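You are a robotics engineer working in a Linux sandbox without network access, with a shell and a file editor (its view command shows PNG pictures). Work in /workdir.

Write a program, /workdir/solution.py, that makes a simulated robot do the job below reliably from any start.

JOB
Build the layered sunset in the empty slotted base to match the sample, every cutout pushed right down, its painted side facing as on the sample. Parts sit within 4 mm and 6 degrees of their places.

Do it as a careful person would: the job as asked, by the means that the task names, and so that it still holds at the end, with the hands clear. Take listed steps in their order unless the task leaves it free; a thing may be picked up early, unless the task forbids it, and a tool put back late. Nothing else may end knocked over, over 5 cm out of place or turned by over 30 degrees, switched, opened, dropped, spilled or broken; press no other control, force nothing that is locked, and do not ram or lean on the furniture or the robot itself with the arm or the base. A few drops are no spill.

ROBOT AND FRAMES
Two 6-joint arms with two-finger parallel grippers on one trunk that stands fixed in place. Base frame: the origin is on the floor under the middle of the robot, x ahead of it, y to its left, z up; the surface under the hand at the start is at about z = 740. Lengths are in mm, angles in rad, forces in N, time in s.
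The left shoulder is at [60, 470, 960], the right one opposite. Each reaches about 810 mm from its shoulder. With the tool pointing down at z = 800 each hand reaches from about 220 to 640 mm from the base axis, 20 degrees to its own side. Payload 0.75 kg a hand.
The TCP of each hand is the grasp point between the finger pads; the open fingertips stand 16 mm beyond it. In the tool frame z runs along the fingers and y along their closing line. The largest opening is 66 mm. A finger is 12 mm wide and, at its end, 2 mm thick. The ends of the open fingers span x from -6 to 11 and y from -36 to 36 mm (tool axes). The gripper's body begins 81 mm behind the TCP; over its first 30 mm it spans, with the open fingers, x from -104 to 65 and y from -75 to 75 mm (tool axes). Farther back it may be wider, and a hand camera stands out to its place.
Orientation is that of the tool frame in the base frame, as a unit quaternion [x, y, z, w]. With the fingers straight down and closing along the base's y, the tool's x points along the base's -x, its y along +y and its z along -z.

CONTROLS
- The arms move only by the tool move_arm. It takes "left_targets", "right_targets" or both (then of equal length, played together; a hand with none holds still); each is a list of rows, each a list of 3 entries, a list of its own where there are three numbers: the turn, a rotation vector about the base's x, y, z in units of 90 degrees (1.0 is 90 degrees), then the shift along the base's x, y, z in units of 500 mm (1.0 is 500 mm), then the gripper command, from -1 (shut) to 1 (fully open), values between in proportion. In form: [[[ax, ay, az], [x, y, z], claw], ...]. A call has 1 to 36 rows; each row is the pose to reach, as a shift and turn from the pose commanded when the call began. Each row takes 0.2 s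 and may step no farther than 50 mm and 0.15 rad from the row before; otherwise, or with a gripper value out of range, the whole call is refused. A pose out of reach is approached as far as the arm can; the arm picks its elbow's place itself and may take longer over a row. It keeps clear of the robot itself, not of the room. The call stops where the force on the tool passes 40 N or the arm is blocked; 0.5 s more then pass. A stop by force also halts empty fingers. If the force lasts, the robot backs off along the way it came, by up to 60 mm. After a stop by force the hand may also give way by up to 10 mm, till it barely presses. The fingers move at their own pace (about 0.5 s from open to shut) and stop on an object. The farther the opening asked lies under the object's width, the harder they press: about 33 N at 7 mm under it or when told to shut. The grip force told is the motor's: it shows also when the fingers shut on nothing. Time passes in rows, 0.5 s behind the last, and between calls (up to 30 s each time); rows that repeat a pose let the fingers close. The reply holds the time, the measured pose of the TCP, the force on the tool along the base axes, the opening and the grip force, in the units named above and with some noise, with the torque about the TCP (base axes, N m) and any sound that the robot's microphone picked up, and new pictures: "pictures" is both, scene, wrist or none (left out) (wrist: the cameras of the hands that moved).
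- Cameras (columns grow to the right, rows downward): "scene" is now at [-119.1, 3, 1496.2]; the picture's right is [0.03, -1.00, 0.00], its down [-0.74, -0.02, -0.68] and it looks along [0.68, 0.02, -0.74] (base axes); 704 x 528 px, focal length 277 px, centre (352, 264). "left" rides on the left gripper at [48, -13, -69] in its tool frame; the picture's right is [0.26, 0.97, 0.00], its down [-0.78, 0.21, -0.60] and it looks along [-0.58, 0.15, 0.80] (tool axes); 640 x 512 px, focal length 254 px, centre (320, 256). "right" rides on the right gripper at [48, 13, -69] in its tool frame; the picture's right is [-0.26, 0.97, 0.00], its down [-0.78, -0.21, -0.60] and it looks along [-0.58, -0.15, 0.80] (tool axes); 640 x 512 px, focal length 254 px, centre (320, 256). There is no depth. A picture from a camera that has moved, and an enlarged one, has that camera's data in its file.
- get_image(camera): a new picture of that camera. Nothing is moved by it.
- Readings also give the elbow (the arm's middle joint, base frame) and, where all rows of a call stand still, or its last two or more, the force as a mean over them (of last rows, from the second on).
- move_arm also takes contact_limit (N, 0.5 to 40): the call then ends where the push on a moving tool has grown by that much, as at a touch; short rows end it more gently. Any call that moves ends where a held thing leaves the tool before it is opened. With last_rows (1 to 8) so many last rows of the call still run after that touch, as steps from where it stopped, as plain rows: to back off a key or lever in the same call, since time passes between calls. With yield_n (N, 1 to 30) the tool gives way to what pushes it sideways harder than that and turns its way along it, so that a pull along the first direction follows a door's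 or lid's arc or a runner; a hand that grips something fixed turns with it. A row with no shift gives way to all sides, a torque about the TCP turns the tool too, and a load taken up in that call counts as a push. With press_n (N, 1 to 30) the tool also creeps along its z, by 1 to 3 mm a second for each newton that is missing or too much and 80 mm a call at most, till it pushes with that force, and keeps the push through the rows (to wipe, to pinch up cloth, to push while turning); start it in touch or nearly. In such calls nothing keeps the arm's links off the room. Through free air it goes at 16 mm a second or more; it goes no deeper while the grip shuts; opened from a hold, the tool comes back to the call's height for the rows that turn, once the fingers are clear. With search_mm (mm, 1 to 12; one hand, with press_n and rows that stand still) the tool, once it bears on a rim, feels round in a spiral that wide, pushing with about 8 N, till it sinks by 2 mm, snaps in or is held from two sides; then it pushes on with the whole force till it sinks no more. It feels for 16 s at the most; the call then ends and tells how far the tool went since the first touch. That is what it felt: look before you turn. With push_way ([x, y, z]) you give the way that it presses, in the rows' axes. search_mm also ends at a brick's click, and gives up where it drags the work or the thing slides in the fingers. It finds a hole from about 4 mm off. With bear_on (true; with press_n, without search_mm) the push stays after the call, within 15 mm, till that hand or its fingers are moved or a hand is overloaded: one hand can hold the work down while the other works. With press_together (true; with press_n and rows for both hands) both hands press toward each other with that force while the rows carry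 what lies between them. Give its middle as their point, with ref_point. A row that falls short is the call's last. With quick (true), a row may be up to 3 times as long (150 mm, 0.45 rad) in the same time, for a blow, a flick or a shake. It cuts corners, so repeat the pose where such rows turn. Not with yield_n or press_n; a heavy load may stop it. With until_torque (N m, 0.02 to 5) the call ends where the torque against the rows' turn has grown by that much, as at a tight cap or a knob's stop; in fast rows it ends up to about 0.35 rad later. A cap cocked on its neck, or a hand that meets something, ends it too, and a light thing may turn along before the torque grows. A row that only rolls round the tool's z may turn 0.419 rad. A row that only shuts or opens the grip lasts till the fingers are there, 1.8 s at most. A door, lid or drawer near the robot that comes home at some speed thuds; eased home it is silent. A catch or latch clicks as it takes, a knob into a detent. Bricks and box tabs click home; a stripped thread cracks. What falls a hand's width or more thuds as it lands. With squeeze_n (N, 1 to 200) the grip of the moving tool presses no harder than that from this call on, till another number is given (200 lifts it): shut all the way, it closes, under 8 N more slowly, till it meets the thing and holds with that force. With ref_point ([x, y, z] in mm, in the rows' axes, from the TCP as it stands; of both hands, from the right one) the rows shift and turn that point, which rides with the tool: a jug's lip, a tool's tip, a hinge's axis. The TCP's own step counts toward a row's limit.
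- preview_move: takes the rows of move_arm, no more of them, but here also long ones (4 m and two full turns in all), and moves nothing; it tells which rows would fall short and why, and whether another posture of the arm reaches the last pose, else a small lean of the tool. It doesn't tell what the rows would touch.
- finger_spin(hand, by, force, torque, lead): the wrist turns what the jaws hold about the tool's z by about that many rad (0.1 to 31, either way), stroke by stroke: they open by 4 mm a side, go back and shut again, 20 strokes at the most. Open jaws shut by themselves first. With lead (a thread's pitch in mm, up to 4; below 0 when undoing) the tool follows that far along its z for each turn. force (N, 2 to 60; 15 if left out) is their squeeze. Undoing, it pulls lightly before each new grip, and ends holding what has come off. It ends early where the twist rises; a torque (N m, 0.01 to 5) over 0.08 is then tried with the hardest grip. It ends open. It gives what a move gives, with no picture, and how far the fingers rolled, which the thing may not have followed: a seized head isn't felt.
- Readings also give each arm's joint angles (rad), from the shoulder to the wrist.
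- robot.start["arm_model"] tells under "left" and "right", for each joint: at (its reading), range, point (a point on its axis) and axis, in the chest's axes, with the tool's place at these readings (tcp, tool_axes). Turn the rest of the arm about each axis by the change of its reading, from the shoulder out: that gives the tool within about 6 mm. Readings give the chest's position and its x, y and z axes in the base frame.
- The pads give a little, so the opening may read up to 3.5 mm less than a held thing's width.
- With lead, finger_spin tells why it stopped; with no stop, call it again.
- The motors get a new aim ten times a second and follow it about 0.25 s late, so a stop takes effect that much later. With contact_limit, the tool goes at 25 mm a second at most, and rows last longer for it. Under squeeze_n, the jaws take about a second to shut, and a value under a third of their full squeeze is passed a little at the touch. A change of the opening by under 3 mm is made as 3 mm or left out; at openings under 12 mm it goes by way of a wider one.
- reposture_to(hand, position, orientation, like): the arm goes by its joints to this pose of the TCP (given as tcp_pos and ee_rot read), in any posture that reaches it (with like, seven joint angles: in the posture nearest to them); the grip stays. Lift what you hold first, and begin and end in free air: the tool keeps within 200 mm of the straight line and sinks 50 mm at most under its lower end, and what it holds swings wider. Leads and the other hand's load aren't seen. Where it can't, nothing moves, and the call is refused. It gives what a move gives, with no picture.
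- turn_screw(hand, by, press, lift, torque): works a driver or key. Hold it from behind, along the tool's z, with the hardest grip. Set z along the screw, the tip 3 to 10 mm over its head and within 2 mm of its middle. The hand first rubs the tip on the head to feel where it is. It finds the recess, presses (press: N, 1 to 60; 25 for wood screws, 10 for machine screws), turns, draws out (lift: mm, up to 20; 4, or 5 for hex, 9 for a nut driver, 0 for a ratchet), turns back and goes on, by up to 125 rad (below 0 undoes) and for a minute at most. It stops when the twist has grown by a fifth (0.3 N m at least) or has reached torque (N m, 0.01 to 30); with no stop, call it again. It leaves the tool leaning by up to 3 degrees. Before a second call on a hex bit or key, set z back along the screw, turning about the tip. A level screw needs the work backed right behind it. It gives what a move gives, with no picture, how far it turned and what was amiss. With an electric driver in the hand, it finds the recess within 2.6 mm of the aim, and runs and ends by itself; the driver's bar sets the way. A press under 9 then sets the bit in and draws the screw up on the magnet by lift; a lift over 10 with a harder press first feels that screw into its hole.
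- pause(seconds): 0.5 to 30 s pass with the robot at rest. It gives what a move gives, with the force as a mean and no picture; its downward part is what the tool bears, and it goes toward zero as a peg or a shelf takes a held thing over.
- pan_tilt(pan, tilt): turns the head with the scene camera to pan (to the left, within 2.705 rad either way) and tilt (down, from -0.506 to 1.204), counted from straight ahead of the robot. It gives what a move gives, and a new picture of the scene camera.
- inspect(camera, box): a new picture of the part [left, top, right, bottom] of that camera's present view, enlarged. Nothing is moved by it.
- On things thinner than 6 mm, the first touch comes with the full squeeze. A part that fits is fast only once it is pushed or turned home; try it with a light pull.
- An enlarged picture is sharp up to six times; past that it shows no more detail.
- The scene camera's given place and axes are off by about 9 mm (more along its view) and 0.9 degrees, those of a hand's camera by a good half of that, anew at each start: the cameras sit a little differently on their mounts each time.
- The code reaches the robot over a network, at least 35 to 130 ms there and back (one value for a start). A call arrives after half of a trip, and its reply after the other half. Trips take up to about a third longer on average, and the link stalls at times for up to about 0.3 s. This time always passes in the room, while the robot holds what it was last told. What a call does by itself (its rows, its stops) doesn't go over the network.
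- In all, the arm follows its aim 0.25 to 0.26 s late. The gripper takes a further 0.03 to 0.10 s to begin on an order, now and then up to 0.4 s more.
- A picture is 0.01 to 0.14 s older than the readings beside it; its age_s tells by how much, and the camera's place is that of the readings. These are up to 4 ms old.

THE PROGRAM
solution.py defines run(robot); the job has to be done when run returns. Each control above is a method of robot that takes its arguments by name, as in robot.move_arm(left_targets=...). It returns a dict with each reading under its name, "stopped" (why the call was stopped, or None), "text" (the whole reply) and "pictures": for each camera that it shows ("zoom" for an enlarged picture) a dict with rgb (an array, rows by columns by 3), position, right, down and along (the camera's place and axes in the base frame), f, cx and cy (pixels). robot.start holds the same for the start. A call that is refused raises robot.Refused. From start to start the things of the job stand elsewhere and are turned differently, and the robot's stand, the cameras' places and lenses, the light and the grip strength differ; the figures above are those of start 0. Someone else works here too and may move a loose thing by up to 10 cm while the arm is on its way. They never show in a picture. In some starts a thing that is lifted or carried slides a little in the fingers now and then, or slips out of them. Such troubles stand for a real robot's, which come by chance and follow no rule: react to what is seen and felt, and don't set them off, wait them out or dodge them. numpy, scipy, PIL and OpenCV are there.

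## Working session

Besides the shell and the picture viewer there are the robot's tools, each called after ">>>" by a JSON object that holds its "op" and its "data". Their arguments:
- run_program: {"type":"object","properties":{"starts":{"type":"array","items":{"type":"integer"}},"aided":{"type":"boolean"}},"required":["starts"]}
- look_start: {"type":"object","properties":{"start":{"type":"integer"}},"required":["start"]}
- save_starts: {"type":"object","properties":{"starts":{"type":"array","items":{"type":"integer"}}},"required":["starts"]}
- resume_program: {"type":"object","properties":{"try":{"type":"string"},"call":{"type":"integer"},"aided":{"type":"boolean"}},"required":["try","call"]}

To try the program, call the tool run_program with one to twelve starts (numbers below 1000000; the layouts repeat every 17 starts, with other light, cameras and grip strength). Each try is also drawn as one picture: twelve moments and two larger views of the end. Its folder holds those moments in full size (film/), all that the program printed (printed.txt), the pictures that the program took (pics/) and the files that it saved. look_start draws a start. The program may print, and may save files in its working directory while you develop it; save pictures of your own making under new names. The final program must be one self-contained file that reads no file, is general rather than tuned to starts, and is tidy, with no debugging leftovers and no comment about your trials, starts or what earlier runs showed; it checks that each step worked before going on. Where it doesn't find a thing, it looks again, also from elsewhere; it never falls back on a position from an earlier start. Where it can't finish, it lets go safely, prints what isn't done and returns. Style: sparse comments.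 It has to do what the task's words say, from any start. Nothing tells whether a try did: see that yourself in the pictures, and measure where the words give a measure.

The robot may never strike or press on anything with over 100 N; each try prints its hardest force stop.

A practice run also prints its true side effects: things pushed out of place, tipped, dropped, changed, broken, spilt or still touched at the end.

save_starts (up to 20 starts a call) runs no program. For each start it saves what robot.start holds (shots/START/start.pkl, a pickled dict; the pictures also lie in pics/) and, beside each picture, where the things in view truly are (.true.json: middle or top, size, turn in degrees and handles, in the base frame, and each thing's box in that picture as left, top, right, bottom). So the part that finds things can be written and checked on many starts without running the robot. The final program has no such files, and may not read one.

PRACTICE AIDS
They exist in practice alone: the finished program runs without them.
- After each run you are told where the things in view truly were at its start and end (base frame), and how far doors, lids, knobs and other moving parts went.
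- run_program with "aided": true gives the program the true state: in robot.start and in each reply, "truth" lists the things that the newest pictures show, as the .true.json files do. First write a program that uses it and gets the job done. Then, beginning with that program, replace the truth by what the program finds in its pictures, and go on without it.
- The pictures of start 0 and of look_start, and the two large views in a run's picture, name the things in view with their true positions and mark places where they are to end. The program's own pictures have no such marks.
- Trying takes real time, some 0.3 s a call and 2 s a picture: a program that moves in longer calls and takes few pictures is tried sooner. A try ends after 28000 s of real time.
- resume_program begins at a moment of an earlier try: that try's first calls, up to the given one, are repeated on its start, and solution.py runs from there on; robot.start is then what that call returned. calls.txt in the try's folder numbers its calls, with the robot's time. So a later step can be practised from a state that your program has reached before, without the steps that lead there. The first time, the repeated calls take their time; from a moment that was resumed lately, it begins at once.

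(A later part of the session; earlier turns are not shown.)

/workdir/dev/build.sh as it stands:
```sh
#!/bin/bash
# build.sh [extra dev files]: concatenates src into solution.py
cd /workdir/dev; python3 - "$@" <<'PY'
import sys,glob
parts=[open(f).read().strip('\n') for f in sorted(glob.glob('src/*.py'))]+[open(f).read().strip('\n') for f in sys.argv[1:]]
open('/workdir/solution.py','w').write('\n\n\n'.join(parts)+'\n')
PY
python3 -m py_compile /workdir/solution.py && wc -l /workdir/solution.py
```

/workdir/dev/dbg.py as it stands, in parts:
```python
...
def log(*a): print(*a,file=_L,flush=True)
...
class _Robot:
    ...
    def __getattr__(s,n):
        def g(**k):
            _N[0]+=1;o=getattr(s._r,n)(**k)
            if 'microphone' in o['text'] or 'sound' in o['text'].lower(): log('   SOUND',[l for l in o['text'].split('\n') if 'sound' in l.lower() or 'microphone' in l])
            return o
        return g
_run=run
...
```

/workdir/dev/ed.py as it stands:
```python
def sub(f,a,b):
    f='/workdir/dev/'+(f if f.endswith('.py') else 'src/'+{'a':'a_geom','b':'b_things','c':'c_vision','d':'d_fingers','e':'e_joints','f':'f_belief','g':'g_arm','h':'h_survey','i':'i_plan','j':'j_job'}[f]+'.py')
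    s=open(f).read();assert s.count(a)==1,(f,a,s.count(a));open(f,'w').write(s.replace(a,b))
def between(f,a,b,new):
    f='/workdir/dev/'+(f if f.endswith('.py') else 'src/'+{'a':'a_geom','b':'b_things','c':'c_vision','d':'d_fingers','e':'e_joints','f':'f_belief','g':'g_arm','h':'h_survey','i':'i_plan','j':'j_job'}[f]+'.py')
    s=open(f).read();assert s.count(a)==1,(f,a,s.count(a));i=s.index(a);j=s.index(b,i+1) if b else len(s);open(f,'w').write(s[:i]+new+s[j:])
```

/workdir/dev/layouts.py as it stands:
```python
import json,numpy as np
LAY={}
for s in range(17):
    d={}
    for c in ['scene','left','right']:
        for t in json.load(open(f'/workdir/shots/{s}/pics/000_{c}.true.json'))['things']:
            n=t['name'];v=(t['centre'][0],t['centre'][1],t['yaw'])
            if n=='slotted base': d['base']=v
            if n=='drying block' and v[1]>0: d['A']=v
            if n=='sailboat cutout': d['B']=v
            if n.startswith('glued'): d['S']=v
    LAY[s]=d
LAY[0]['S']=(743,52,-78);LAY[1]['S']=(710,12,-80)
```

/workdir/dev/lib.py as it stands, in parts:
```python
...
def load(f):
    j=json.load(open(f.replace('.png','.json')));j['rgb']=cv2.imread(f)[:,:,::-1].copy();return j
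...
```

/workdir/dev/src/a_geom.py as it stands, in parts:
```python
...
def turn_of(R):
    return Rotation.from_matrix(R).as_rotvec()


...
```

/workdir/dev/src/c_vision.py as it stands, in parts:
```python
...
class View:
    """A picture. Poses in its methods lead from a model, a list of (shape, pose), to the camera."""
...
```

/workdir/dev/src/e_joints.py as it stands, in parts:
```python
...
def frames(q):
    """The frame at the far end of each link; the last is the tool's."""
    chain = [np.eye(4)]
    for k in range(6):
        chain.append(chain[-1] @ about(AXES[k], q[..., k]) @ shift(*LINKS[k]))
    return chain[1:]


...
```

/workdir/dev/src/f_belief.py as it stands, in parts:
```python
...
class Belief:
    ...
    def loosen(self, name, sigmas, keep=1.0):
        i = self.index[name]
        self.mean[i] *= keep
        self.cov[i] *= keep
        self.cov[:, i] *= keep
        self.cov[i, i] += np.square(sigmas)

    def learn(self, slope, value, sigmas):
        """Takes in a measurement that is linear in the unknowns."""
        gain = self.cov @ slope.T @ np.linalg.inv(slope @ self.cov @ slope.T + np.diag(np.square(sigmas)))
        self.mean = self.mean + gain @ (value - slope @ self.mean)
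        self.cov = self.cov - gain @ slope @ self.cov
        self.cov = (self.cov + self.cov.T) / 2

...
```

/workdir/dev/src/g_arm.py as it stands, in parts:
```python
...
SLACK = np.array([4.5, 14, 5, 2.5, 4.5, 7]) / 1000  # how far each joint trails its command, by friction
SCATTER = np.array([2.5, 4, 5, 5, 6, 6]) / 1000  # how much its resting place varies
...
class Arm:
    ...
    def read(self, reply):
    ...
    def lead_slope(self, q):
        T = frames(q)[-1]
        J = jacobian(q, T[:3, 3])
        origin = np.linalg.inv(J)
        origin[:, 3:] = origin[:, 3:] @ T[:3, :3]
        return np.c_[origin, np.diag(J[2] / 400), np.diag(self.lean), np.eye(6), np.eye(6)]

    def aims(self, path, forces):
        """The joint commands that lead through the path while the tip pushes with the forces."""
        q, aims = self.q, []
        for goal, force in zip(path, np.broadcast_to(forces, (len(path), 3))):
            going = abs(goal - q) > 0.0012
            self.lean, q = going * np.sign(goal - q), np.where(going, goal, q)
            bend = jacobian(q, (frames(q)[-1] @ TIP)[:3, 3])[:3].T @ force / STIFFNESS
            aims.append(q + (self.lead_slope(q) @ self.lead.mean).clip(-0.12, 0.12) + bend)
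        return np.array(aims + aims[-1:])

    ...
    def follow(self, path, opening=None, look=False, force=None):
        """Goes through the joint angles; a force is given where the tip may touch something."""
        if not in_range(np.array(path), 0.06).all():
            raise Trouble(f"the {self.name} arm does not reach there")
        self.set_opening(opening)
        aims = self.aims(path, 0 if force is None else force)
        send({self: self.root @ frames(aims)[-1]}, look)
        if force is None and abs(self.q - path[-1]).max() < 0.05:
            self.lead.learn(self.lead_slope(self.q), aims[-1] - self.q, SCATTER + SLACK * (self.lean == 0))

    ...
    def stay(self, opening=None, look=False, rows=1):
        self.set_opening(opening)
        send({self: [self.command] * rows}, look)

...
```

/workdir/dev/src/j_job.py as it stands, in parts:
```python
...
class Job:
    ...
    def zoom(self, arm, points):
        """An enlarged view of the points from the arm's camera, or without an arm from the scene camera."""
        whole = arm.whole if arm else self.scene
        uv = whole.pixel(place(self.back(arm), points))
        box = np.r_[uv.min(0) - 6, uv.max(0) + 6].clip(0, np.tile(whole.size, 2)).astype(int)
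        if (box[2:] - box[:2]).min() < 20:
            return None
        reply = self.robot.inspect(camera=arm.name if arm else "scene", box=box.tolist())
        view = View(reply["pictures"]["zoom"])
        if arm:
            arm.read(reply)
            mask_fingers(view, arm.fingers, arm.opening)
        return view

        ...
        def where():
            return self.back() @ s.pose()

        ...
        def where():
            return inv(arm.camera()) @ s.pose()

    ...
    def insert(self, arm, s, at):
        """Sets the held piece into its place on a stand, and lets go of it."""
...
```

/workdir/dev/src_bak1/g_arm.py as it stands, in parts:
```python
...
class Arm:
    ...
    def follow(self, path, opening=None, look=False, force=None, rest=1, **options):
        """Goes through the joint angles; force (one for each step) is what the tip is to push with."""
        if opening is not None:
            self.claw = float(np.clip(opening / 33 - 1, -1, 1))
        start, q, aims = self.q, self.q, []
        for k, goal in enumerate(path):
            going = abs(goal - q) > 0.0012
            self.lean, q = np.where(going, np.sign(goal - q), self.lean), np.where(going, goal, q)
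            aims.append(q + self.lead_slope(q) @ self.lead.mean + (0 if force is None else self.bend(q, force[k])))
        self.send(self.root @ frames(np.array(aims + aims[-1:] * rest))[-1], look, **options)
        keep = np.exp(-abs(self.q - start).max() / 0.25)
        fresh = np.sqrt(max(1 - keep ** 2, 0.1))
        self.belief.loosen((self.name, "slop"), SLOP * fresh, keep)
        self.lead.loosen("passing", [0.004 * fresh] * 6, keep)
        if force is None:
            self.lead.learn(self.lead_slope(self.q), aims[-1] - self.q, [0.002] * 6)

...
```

```bash
cd /workdir; python3 - <<'E'
import pickle,numpy as np,sys
sys.path.insert(0,'dev')
from lib import *
D=pickle.load(open('/workdir/runs/032_start100/moves.pkl','rb'))
for d in D:
    if d[0]<=62 and d[1]=='left':
        A,B=frames(d[2])[-1],frames(d[3])[-1]
        print(d[0],'q',d[3],'dpos',(A[:3,3]-B[:3,3]).round(),'drot',(turn_of(A[:3,:3]@B[:3,:3].T)*1e3).round())
E
grep -n -i "fell\|short of\|falls" runs/032_start100/calls.txt | head -3; sed -n 1,3p runs/032_start100/calls.txt
```

```text
1 q [-0.01 -0.53  1.91 -0.02  1.78  1.19] dpos [-0.  2. -0.] drot [ 16. -17.   4.]
7 q [-0.75  0.26  1.58  0.    1.08  0.69] dpos [ 1. -5.  5.] drot [ -8. -27.   4.]
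8 q [-0.75  0.25  1.57 -0.    1.07  0.7 ] dpos [-0. -3. 11.] drot [ -9. -30.   3.]
9 q [-0.74  0.24  1.57  0.01  1.09 -0.7 ] dpos [ 4.  0. 16.] drot [-25. -21.   9.]
10 q [-0.74  0.24  1.57  0.    1.08 -0.7 ] dpos [ 2. -0.  7.] drot [-11.  -2.  -3.]
11 q [-0.09 -0.22  2.12 -0.    0.97 -0.68] dpos [-0.  1.  3.] drot [-6. -4.  1.]
12 q [-0.09 -0.22  2.13 -0.    0.98 -0.69] dpos [ 2. -2.  0.] drot [-6.  1. -3.]
13 q [-0.12 -0.21  2.12  0.01  0.98  0.68] dpos [ 0. -1. -2.] drot [ 14.  -9. -10.]
14 q [-0.12 -0.22  2.13 -0.    0.98  0.69] dpos [2. 1. 3.] drot [ 13. -19.   4.]
15 q [-0.02 -0.56  1.94  0.06  1.73  1.17] dpos [-0.  2.  2.] drot [ 16. -23.   3.]
25 q [-0.89  0.51  1.2   0.06  1.31  0.1 ] dpos [ 1. -4.  6.] drot [ -9. -13.   4.]
26 q [-0.89  0.69  1.4   0.05  0.93  0.1 ] dpos [ 1. -1. -1.] drot [ 6. -6.  3.]
27 q [-0.89  0.72  1.42  0.05  0.88  0.11] dpos [ 1. -1.  0.] drot [10. -5.  4.]
28 q [-0.89  0.75  1.42  0.05  0.86  0.1 ] dpos [ 3. -2.  0.] drot [ 3. -8.  7.]
29 q [-0.89  0.75  1.42  0.05  0.86  0.1 ] dpos [ 2. -5.  7.] drot [ -6. -15.   2.]
30 q [-0.93  0.71  1.51  0.03  0.83  0.14] dpos [-14. -15.  10.] drot [-10.  -7. -30.]
31 q [-0.99  0.68  1.56  0.02  0.8   0.17] dpos [-13. -14.  11.] drot [-15. -12. -35.]
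32 q [-1.05  0.65  1.61  0.01  0.78  0.21] dpos [-13. -13.  11.] drot [-17. -14. -36.]
33 q [-1.1   0.63  1.66  0.01  0.75  0.24] dpos [-13. -13.  11.] drot [-13. -12. -39.]
34 q [-1.16  0.62  1.68  0.    0.74  0.27] dpos [-13. -11.  10.] drot [-19. -12. -34.]
35 q [-1.19  0.61  1.7  -0.    0.73  0.27] dpos [-27. -12.   5.] drot [ -3. -10. -94.]
36 q [-1.2   0.61  1.7  -0.01  0.73  0.28] dpos [-20. -12.   3.] drot [ -3. -15. -81.]
37 q [-1.21  0.61  1.7  -0.01  0.74  0.25] dpos [ 2. -5.  4.] drot [-12. -21. -24.]
38 q [-1.19  0.56  1.68 -0.01  0.8   0.22] dpos [-6. -9. 13.] drot [-19. -23. -43.]
39 q [-0.03 -0.53  1.9   0.06  1.73  1.11] dpos [-13.  -1.  -3.] drot [ 19.  -1. -52.]
60 q [-0.31 -0.04  1.97  0.    1.16  1.27] dpos [-11.  -3.  -5.] drot [ 16. -11. -60.]
61 q [-0.31  0.17  2.18 -0.01  0.74  1.32] dpos [-10.  -2.  -5.] drot [ 17.  -9. -52.]
62 q [-0.32  0.17  2.18 -0.    0.75  1.32] dpos [-9. -4.  1.] drot [ 12. -22. -59.]
1 4.4 s move_arm
2 9.8 s move_arm
3 10.9 s pan_tilt
```

```bash
cd /workdir/dev && python3 - <<'E'
from ed import *
sub('f','''    def learn(self, slope, value, sigmas):''','''    def surprise(self, slope, value, sigmas):
        miss = value - slope @ self.mean
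        return miss @ np.linalg.solve(slope @ self.cov @ slope.T + np.diag(np.square(sigmas)), miss)

    def learn(self, slope, value, sigmas):''')
sub('g','''        if force is None and abs(self.q - path[-1]).max() < 0.05:
            self.lead.learn(self.lead_slope(self.q), aims[-1] - self.q, SCATTER + SLACK * (self.lean == 0))''','''        if force is None and abs(self.q - path[-1]).max() < 0.12:
            lesson = self.lead_slope(self.q), aims[-1] - self.q, SCATTER + SLACK * (self.lean == 0)
            if self.lead.surprise(*lesson) > 25:
                log("    SURPRISE", self.lead.surprise(*lesson))
                self.lead.loosen("origin", [6] * 3 + [0.02] * 3)
            self.lead.learn(*lesson)''')
sub('g','''        q, aims = self.q, []
''','''        q, aims, self.lean = self.q, [], np.zeros(6)
''')
sub('g','self.lean, q = going * np.sign(goal - q), np.where','self.lean, q = np.where(going, np.sign(goal - q), self.lean), np.where')
sub('j','''        reply = self.robot.inspect(camera=arm.name if arm else "scene", box=box.tolist())
        view = View(reply["pictures"]["zoom"])
        if arm:
            arm.read(reply)
''','''        view = View(self.robot.inspect(camera=arm.name if arm else "scene", box=box.tolist())["pictures"]["zoom"])
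        if arm:
            arm.stay()
''')
sub('dbg.py',"            return o\n","            if n=='move_arm' and not o['stopped'] and ('short' in o['text'] or 'reach' in o['text'] or 'clear' in o['text']): log('   TEXT #%d'%_N[0],o['text'][:300].replace('\\n','|'))\n            return o\n")
E
./build.sh dbg.py; cat m31.py | head -40; python3 m31.py 031_start10[2-9] 2>&1 | tail -8
```

```text
1708 /workdir/solution.py
import re,glob,sys,numpy as np,json
np.set_printoptions(suppress=True,precision=1,linewidth=200)
R={};S={};first=[]
for d in sorted(sum((glob.glob('/workdir/runs/%s_*'%a) for a in sys.argv[1:]),[])):
    kind=None;sc=None;n=0
    for l in open(d+'/log.txt'):
        if l.startswith(' INSERT'): kind=l.split()[1];state=0;n=0;hov=False
        elif 'HOVER' in l: hov=True
        elif 'scores' in l: sc=np.array(re.findall(r'-?\d+\.\d*',l),float)
        elif ' TAB [[' in l:
            t=np.array(json.loads(l[l.index('[['):l.index(']]')+2]))
            if hov: n+=1;hov=False
            if state==0 and t[:,2].max()<-3.5:
                state=1;first.append(n);took=sc[1]>sc[0]+.06
                tight=t[:,0].mean()-(sc[2] if took else 0);R.setdefault(kind,[]).append((tight,tight+sc[2],t[:,1].mean(),sc[1]-sc[0],n))
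            elif state==1 and t[:,2].max()<-11.5:
                state=2;took=sc[1]>sc[0]+.06;tight=t[:,2].mean()+14-(sc[4] if took else 0);S.setdefault(kind,[]).append((tight,tight+sc[4]))
for k,v in R.items():
    v=np.array(v);s=np.array(S[k]);print('%-10s n%2d x rms tight %.1f loose %.1f mid %.1f | mean t %.1f l %.1f | y %.1f | z tight %.1f±%.1f loose %.1f±%.1f | tries %.1f'%(k,len(v),*np.sqrt((np.c_[v[:,:2],v[:,:2].mean(1)]**2).mean(0)),*v[:,:2].mean(0),np.sqrt((v[:,2]**2).mean()),s[:,0].mean(),s[:,0].std(),s[:,1].mean(),s[:,1].std(),v[:,4].mean()))
print(np.bincount(first))
[]
```

>>> {"op": "run_program", "data": {"starts": [100,104,106,108], "aided": true}}

```text
start 100: the program ran to its end; ended at 502 s after 225 calls; force stops 0; side effects: none; picture: runs/033_start100/film.png
truly, at the start (base frame, mm): slotted base middle [442.0, 127.0, 752.0], turned -57.0 degrees; sky panel middle [486.0, 445.0, 828.0], turned -92.0 degrees; lighthouse cutout middle [435.0, 542.0, 793.0], turned -92.0 degrees; cloud cutout middle [431.0, 457.0, 804.0], turned -92.0 degrees; tall pine cutout middle [427.0, 362.0, 791.0], turned -92.0 degrees; hill cutout middle [378.0, 504.0, 773.0], turned -92.0 degrees; short pine cutout middle [373.0, 369.0, 779.0], turned -92.0 degrees; mountain cutout middle [346.0, -211.0, 788.0], turned -80.0 degrees; sun cutout middle [276.0, -132.0, 804.0], turned -80.0 degrees; sailboat cutout middle [292.0, -220.0, 788.0], turned -80.0 degrees; cloud cutout middle [307.0, -309.0, 804.0], turned -80.0 degrees; wave cutout middle [238.0, -230.0, 763.0], turned -80.0 degrees; drying block middle [431.0, 447.0, 750.0], turned -92.0 degrees; drying block middle [292.0, -220.0, 750.0], turned -80.0 degrees; glued sunset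 sample middle [699.0, 54.0, 862.0], turned -84.0 degrees
truly, at the end (base frame, mm): slotted base middle [290.0, 67.0, 752.0], turned -81.0 degrees; sky panel middle [345.0, 76.0, 832.0], turned -81.0 degrees; lighthouse cutout middle [276.0, -28.0, 797.0], turned -81.0 degrees; cloud cutout middle [307.0, 139.0, 808.0], turned -81.0 degrees; tall pine cutout middle [219.0, 155.0, 795.0], turned -81.0 degrees; hill cutout middle [252.0, 128.0, 777.0], turned -81.0 degrees; short pine cutout middle [227.0, 104.0, 783.0], turned -81.0 degrees; mountain cutout middle [290.0, 66.0, 792.0], turned -81.0 degrees; sun cutout middle [317.0, 71.0, 808.0], turned -81.0 degrees; sailboat cutout middle [266.0, 36.0, 792.0], turned -81.0 degrees; cloud cutout middle [328.0, 4.0, 808.0], turned -81.0 degrees; wave cutout middle [242.0, 6.0, 767.0], turned -81.0 degrees; drying block middle [430.0, 447.0, 750.0], turned -93.0 degrees; drying block middle [291.0, -220.0, 750.0], turned -80.0 degrees
calls 225 cpu 78 placed 11 []

start 104: the program ran to its end; ended at 557 s after 244 calls; force stops 0; side effects: none; picture: runs/033_start104/film.png
truly, at the start (base frame, mm): slotted base middle [476.0, 75.0, 752.0], turned -32.0 degrees; sky panel middle [507.0, 371.0, 828.0], turned -114.0 degrees; lighthouse cutout middle [495.0, 480.0, 793.0], turned -114.0 degrees; cloud cutout middle [461.0, 402.0, 804.0], turned -114.0 degrees; tall pine cutout middle [422.0, 315.0, 791.0], turned -114.0 degrees; hill cutout middle [428.0, 466.0, 773.0], turned -114.0 degrees; short pine cutout middle [374.0, 342.0, 779.0], turned -114.0 degrees; mountain cutout middle [588.0, -276.0, 788.0], turned -75.0 degrees; sun cutout middle [512.0, -203.0, 804.0], turned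 -75.0 degrees; sailboat cutout middle [534.0, -290.0, 788.0], turned -75.0 degrees; cloud cutout middle [557.0, -377.0, 804.0], turned -75.0 degrees; wave cutout middle [481.0, -304.0, 763.0], turned -75.0 degrees; drying block middle [457.0, 393.0, 750.0], turned -114.0 degrees; glued sunset sample middle [744.0, 107.0, 862.0], turned -86.0 degrees
truly, at the end (base frame, mm): slotted base middle [332.0, -39.0, 752.0], turned -61.0 degrees; sky panel middle [381.0, -11.0, 832.0], turned -61.0 degrees; lighthouse cutout middle [351.0, -133.0, 797.0], turned -61.0 degrees; cloud cutout middle [324.0, 35.0, 808.0], turned -61.0 degrees; tall pine cutout middle [236.0, 21.0, 795.0], turned -61.0 degrees; hill cutout middle [276.0, 6.0, 777.0], turned -61.0 degrees; short pine cutout middle [261.0, -25.0, 783.0], turned -61.0 degrees; mountain cutout middle [332.0, -39.0, 792.0], turned -61.0 degrees; sun cutout middle [357.0, -26.0, 808.0], turned -61.0 degrees; sailboat cutout middle [320.0, -75.0, 792.0], turned -62.0 degrees; cloud cutout middle [389.0, -85.0, 808.0], turned -61.0 degrees; wave cutout middle [308.0, -112.0, 767.0], turned -61.0 degrees; drying block middle [454.0, 393.0, 750.0], turned -114.0 degrees
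calls 244 cpu 75 placed 11 []

start 106: the program ran to its end; ended at 511 s after 215 calls; force stops 0; side effects: none; picture: runs/033_start106/film.png
truly, at the start (base frame, mm): slotted base middle [336.0, 46.0, 752.0], turned -179.0 degrees; sky panel middle [479.0, 273.0, 828.0], turned -107.0 degrees; lighthouse cutout middle [455.0, 381.0, 793.0], turned -107.0 degrees; cloud cutout middle [430.0, 299.0, 804.0], turned -107.0 degrees; tall pine cutout middle [401.0, 209.0, 791.0], turned -107.0 degrees; hill cutout middle [391.0, 359.0, 773.0], turned -107.0 degrees; short pine cutout middle [350.0, 230.0, 779.0], turned -107.0 degrees; mountain cutout middle [422.0, -211.0, 788.0], turned -73.0 degrees; sun cutout middle [343.0, -141.0, 804.0], turned -73.0 degrees; sailboat cutout middle [369.0, -227.0, 788.0], turned -73.0 degrees; cloud cutout middle [396.0, -313.0, 804.0], turned -73.0 degrees; wave cutout middle [317.0, -243.0, 763.0], turned -73.0 degrees; drying block middle [427.0, 290.0, 750.0], turned -107.0 degrees; drying block middle [369.0, -227.0, 750.0], turned -73.0 degrees; glued sunset sample middle [639.0, -31.0, 862.0], turned -92.0 degrees
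truly, at the end (base frame, mm): slotted base middle [336.0, 46.0, 752.0], turned -179.0 degrees; sky panel middle [338.0, -11.0, 832.0], turned -179.0 degrees; lighthouse cutout middle [243.0, 72.0, 797.0], turned -179.0 degrees; cloud cutout middle [405.0, 19.0, 808.0], turned -179.0 degrees; tall pine cutout middle [433.0, 104.0, 795.0], turned -179.0 degrees; hill cutout middle [402.0, 75.0, 777.0], turned -179.0 degrees; short pine cutout middle [381.0, 103.0, 783.0], turned -179.0 degrees; mountain cutout middle [336.0, 46.0, 792.0], turned -179.0 degrees; sun cutout middle [337.0, 17.0, 808.0], turned -179.0 degrees; sailboat cutout middle [309.0, 73.0, 792.0], turned -179.0 degrees; cloud cutout middle [269.0, 16.0, 808.0], turned -179.0 degrees; wave cutout middle [283.0, 100.0, 767.0], turned -179.0 degrees; drying block middle [426.0, 291.0, 750.0], turned -108.0 degrees; drying block middle [369.0, -227.0, 750.0], turned -73.0 degrees
calls 215 cpu 55 placed 11 []

start 108: the program ran to its end; ended at 607 s after 265 calls; force stops 0; side effects: none; picture: runs/033_start108/film.png
truly, at the start (base frame, mm): slotted base middle [455.0, 82.0, 752.0], turned -5.0 degrees; sky panel middle [587.0, 320.0, 828.0], turned -95.0 degrees; lighthouse cutout middle [540.0, 419.0, 793.0], turned -95.0 degrees; cloud cutout middle [533.0, 335.0, 804.0], turned -95.0 degrees; tall pine cutout middle [524.0, 240.0, 791.0], turned -95.0 degrees; hill cutout middle [482.0, 384.0, 773.0], turned -95.0 degrees; short pine cutout middle [470.0, 250.0, 779.0], turned -95.0 degrees; mountain cutout middle [459.0, -192.0, 788.0], turned -94.0 degrees; sun cutout middle [410.0, -98.0, 804.0], turned -94.0 degrees; sailboat cutout middle [404.0,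 -188.0, 788.0], turned -94.0 degrees; cloud cutout middle [398.0, -278.0, 804.0], turned -94.0 degrees; wave cutout middle [349.0, -185.0, 763.0], turned -94.0 degrees; drying block middle [532.0, 325.0, 750.0], turned -95.0 degrees; drying block middle [404.0, -188.0, 750.0], turned -94.0 degrees
truly, at the end (base frame, mm): slotted base middle [406.0, 24.0, 752.0], turned -3.0 degrees; sky panel middle [409.0, 80.0, 832.0], turned -4.0 degrees; lighthouse cutout middle [495.0, -9.0, 797.0], turned -3.0 degrees; cloud cutout middle [475.0, 48.0, 808.0], turned -3.0 degrees; tall pine cutout middle [304.0, -26.0, 795.0], turned -3.0 degrees; hill cutout middle [338.0, 0.0, 777.0], turned -4.0 degrees; short pine cutout middle [356.0, -29.0, 783.0], turned -3.0 degrees; mountain cutout middle [405.0, 24.0, 792.0], turned -3.0 degrees; sun cutout middle [407.0, 52.0, 808.0], turned -3.0 degrees; sailboat cutout middle [430.0, -5.0, 792.0], turned -3.0 degrees; cloud cutout middle [339.0, 56.0, 808.0], turned -4.0 degrees; wave cutout middle [454.0, -35.0, 767.0], turned -3.0 degrees
calls 265 cpu 78 placed 11 []
```

```bash
cd /workdir; ls; ls dev; wc -l dev/src/*.py; cat dev/build.sh; cat dev/dbg.py
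```

```text
__pycache__
dev
pics
runs
shots
solution.py
start0
arm.pkl
basetop.npy
build.sh
dbg.py
e1.py
e2.py
e3.py
e4.py
e5.py
e6.py
e7.py
ed.py
ins.sh
layouts.py
lib.py
m1.py
m10.py
m11.py
m12.py
m13.py
m14.py
m15.py
m16.py
m17.py
m18.py
m19.py
m2.py
m20.py
m21.py
m22.py
m23.py
m24.py
m25.py
m26.py
m27.py
m28.py
m29.py
m3.py
m30.py
m31.py
m32.py
m33.py
m4.py
m5.py
m6.py
m7.py
m8.py
m9.py
mont.py
res.py
src
src_bak1
src_bak2
src_bak3
src_bak4
summ.py
util.py
views.pkl
x1.py
x2.py
x3.py
x4.py
x5.py
xlib.py
zf.pkl
   93 dev/src/a_geom.py
  185 dev/src/b_things.py
  166 dev/src/c_vision.py
   87 dev/src/d_fingers.py
   38 dev/src/e_joints.py
  134 dev/src/f_belief.py
  173 dev/src/g_arm.py
   50 dev/src/h_survey.py
  263 dev/src/i_plan.py
  417 dev/src/j_job.py
 1606 total
#!/bin/bash
# build.sh [extra dev files]: concatenates src into solution.py
cd /workdir/dev; python3 - "$@" <<'PY'
import sys,glob
parts=[open(f).read().strip('\n') for f in sorted(glob.glob('src/*.py'))]+[open(f).read().strip('\n') for f in sys.argv[1:]]
open('/workdir/solution.py','w').write('\n\n\n'.join(parts)+'\n')
PY
python3 -m py_compile /workdir/solution.py && wc -l /workdir/solution.py
# ======== DEV HOOKS
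import pickle,sys,time
SIDE_ALWAYS=True
np.set_printoptions(suppress=True,linewidth=200,precision=1)
_L=open('log.txt','w');_N=[0];_T0=time.process_time();_J=[None]
def log(*a): print(*a,file=_L,flush=True)
def u6(T):
    v=untwist(T);v[3:]/=DEG;return v
def _ov(v,model,T,others=(),img=None,col=(0,255,0)):
    im=cv2.resize(v.rgb,None,fx=1,fy=1) if img is None else img
    P,n,d=v.edges(model,T,others,4)
    if len(P)==0: return im
    uv=v.pixel(place(T,P));off,found,st=v.find_edges(uv,n,d,1.5)
    for (a,b),ok in zip(uv,found&(abs(off)<.8)): cv2.circle(im,(int(a+.5),int(b+.5)),0,col if ok else (255,0,255),-1)
    return im
_search=View.search;_last=[None]
def search(v,model,prior,info,moves,others=(),*a):
    f=_search(v,model,prior,info,moves,others,*a);_last[0]=(f,u6(inv(prior)@f.T),len(moves))
    if v is not _J[0].scene:
        if not hasattr(v,'im'):
            v.im=v.rgb.copy();v.n='%03d%s'%(_N[0],''.join(a.name[0] for a in _J[0].arms if a.view is v) or 'z')
        _ov(v,model,f.T,others,v.im,(0,255,0) if len(model)>1 or isinstance(model[0][0],Board) else (0,255,255));cv2.imwrite('o%s.jpg'%v.n,v.im[:,:,::-1].clip(0,255).astype(np.uint8),[1,90])
    return f
View.search=search
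def _wrap(cls,name,after=None,before=None):
    f=getattr(cls,name)
    def g(*a,**k):
        if before: before(*a,**k)
        r=None
        try:
            r=f(*a,**k);return r
        finally:
            if after: after(r,*a,**k)
    setattr(cls,name,g)
def _fit():
    if _last[0] is None: return 'none'
    f,d,n=_last[0];_last[0]=None;return '%.2f n%d %s'%(f.share,f.count,d)
_wrap(Job,'__init__',before=lambda j,r:_J.__setitem__(0,j))
_wrap(Job,'sight',lambda r,j,arm,s,*a:log('   #%d sight'%_N[0],s.name,_fit()))
def _held(r,j,arm,*a,**k):
    p=arm.held;s=''
    if getattr(j,'_slot',None) is not None and p is not None:
        st,at=j._slot;e=np.array([(x,0,0) for x,_ in p.shape.tabs]);T=inv(st.pose()@at)@arm.tip()@p.at
        s=str((place(T,e-14*UP)-e).round(1).tolist())+' '+str(u6(T)[3:])
    log('   #%d TAB'%_N[0],s,'w',arm.opening,'F',arm.reply[arm.name+'_force'])
_wrap(Job,'sight_held',_held)
_wrap(Job,'sight_piece',lambda r,j,arm,p,*a:log('   #%d piece'%_N[0],p.kind,_fit()))
def _fetch(j,arm,p,hold):
    j._slot=None;log('FETCH',p.kind,arm.name,'hold',hold[:3,3],'z',hold[:3,2].round(2).tolist(),'D %.0f'%arm.stretch(p.pose()@hold),'cpu %.0f'%(time.process_time()-_T0))
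_wrap(Job,'fetch',before=_fetch)
def _ins(j,arm,st,at):
    j._slot=st,at;log(' INSERT',arm.held.kind,'D %.0f'%arm.stretch(st.pose()@at@inv(arm.held.at)))
_wrap(Job,'insert',before=_ins)
_wrap(Job,'survey',lambda r,j:log('SURVEY',[(s.name,j.belief[s.name]/[1,1,DEG]) for s in j.stands if s.found()],j.front))
_wrap(Job,'slide',lambda r,j,way:log('SLID',j.base.spot()/[1,1,DEG]),lambda j,way:log('SLIDE',j.base.spot()/[1,1,DEG],'->',way[-1]/[1,1,DEG]))
def _fol(r,arm,path,*a,**k):
    log('  #%d %s n%d miss'%(_N[0],arm.name[0],len(path)),(arm.tip()[:3,3]-arm.tip(np.array(path[-1]))[:3,3]),((arm.q-path[-1])*1e3).round().astype(int),arm.lean.astype(int),arm.reply['stopped'] or '')
_wrap(Arm,'follow',_fol)
_D=[];_send=send
def send(orders,*a,**k):
    try: _send(orders,*a,**k)
    finally:
        for m in orders: _D.append((_N[0],m.name,joints_for(inv(m.root)@m.command),m.q,m.lean.copy(),m.reply[m.name+'_force'],m.reply[m.name+'_ft_torque'],m.held and m.held.kind))
        pickle.dump(_D,open('moves.pkl','wb'))
_lf=locate_fingers
def locate_fingers(shots,nom):
    f=_lf(shots,nom);log('FINGERS %.2f'%f.share,u6(inv(nom)@f.T));return f
_ti=Trouble.__init__
def _tr(s,*a): _ti(s,*a);log('TROUBLE #%d'%_N[0],*a)
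Trouble.__init__=_tr
class _Robot:
    def __init__(s,r): s._r=r;s.start=r.start;s.Refused=r.Refused
    def __getattr__(s,n):
        def g(**k):
            _N[0]+=1;o=getattr(s._r,n)(**k)
            if 'microphone' in o['text'] or 'sound' in o['text'].lower(): log('   SOUND',[l for l in o['text'].split('\n') if 'sound' in l.lower() or 'microphone' in l])
            if n=='move_arm' and not o['stopped'] and ('short' in o['text'] or 'reach' in o['text'] or 'clear' in o['text']): log('   TEXT #%d'%_N[0],o['text'][:300].replace('\n','|'))
            return o
        return g
_run=run
def run(robot):
    _run(_Robot(robot));j=_J[0];print('calls',_N[0],'cpu %.0f'%(time.process_time()-_T0),'placed',len(j.base.pieces),[p.kind for p in j.pieces if not p.seated])
```

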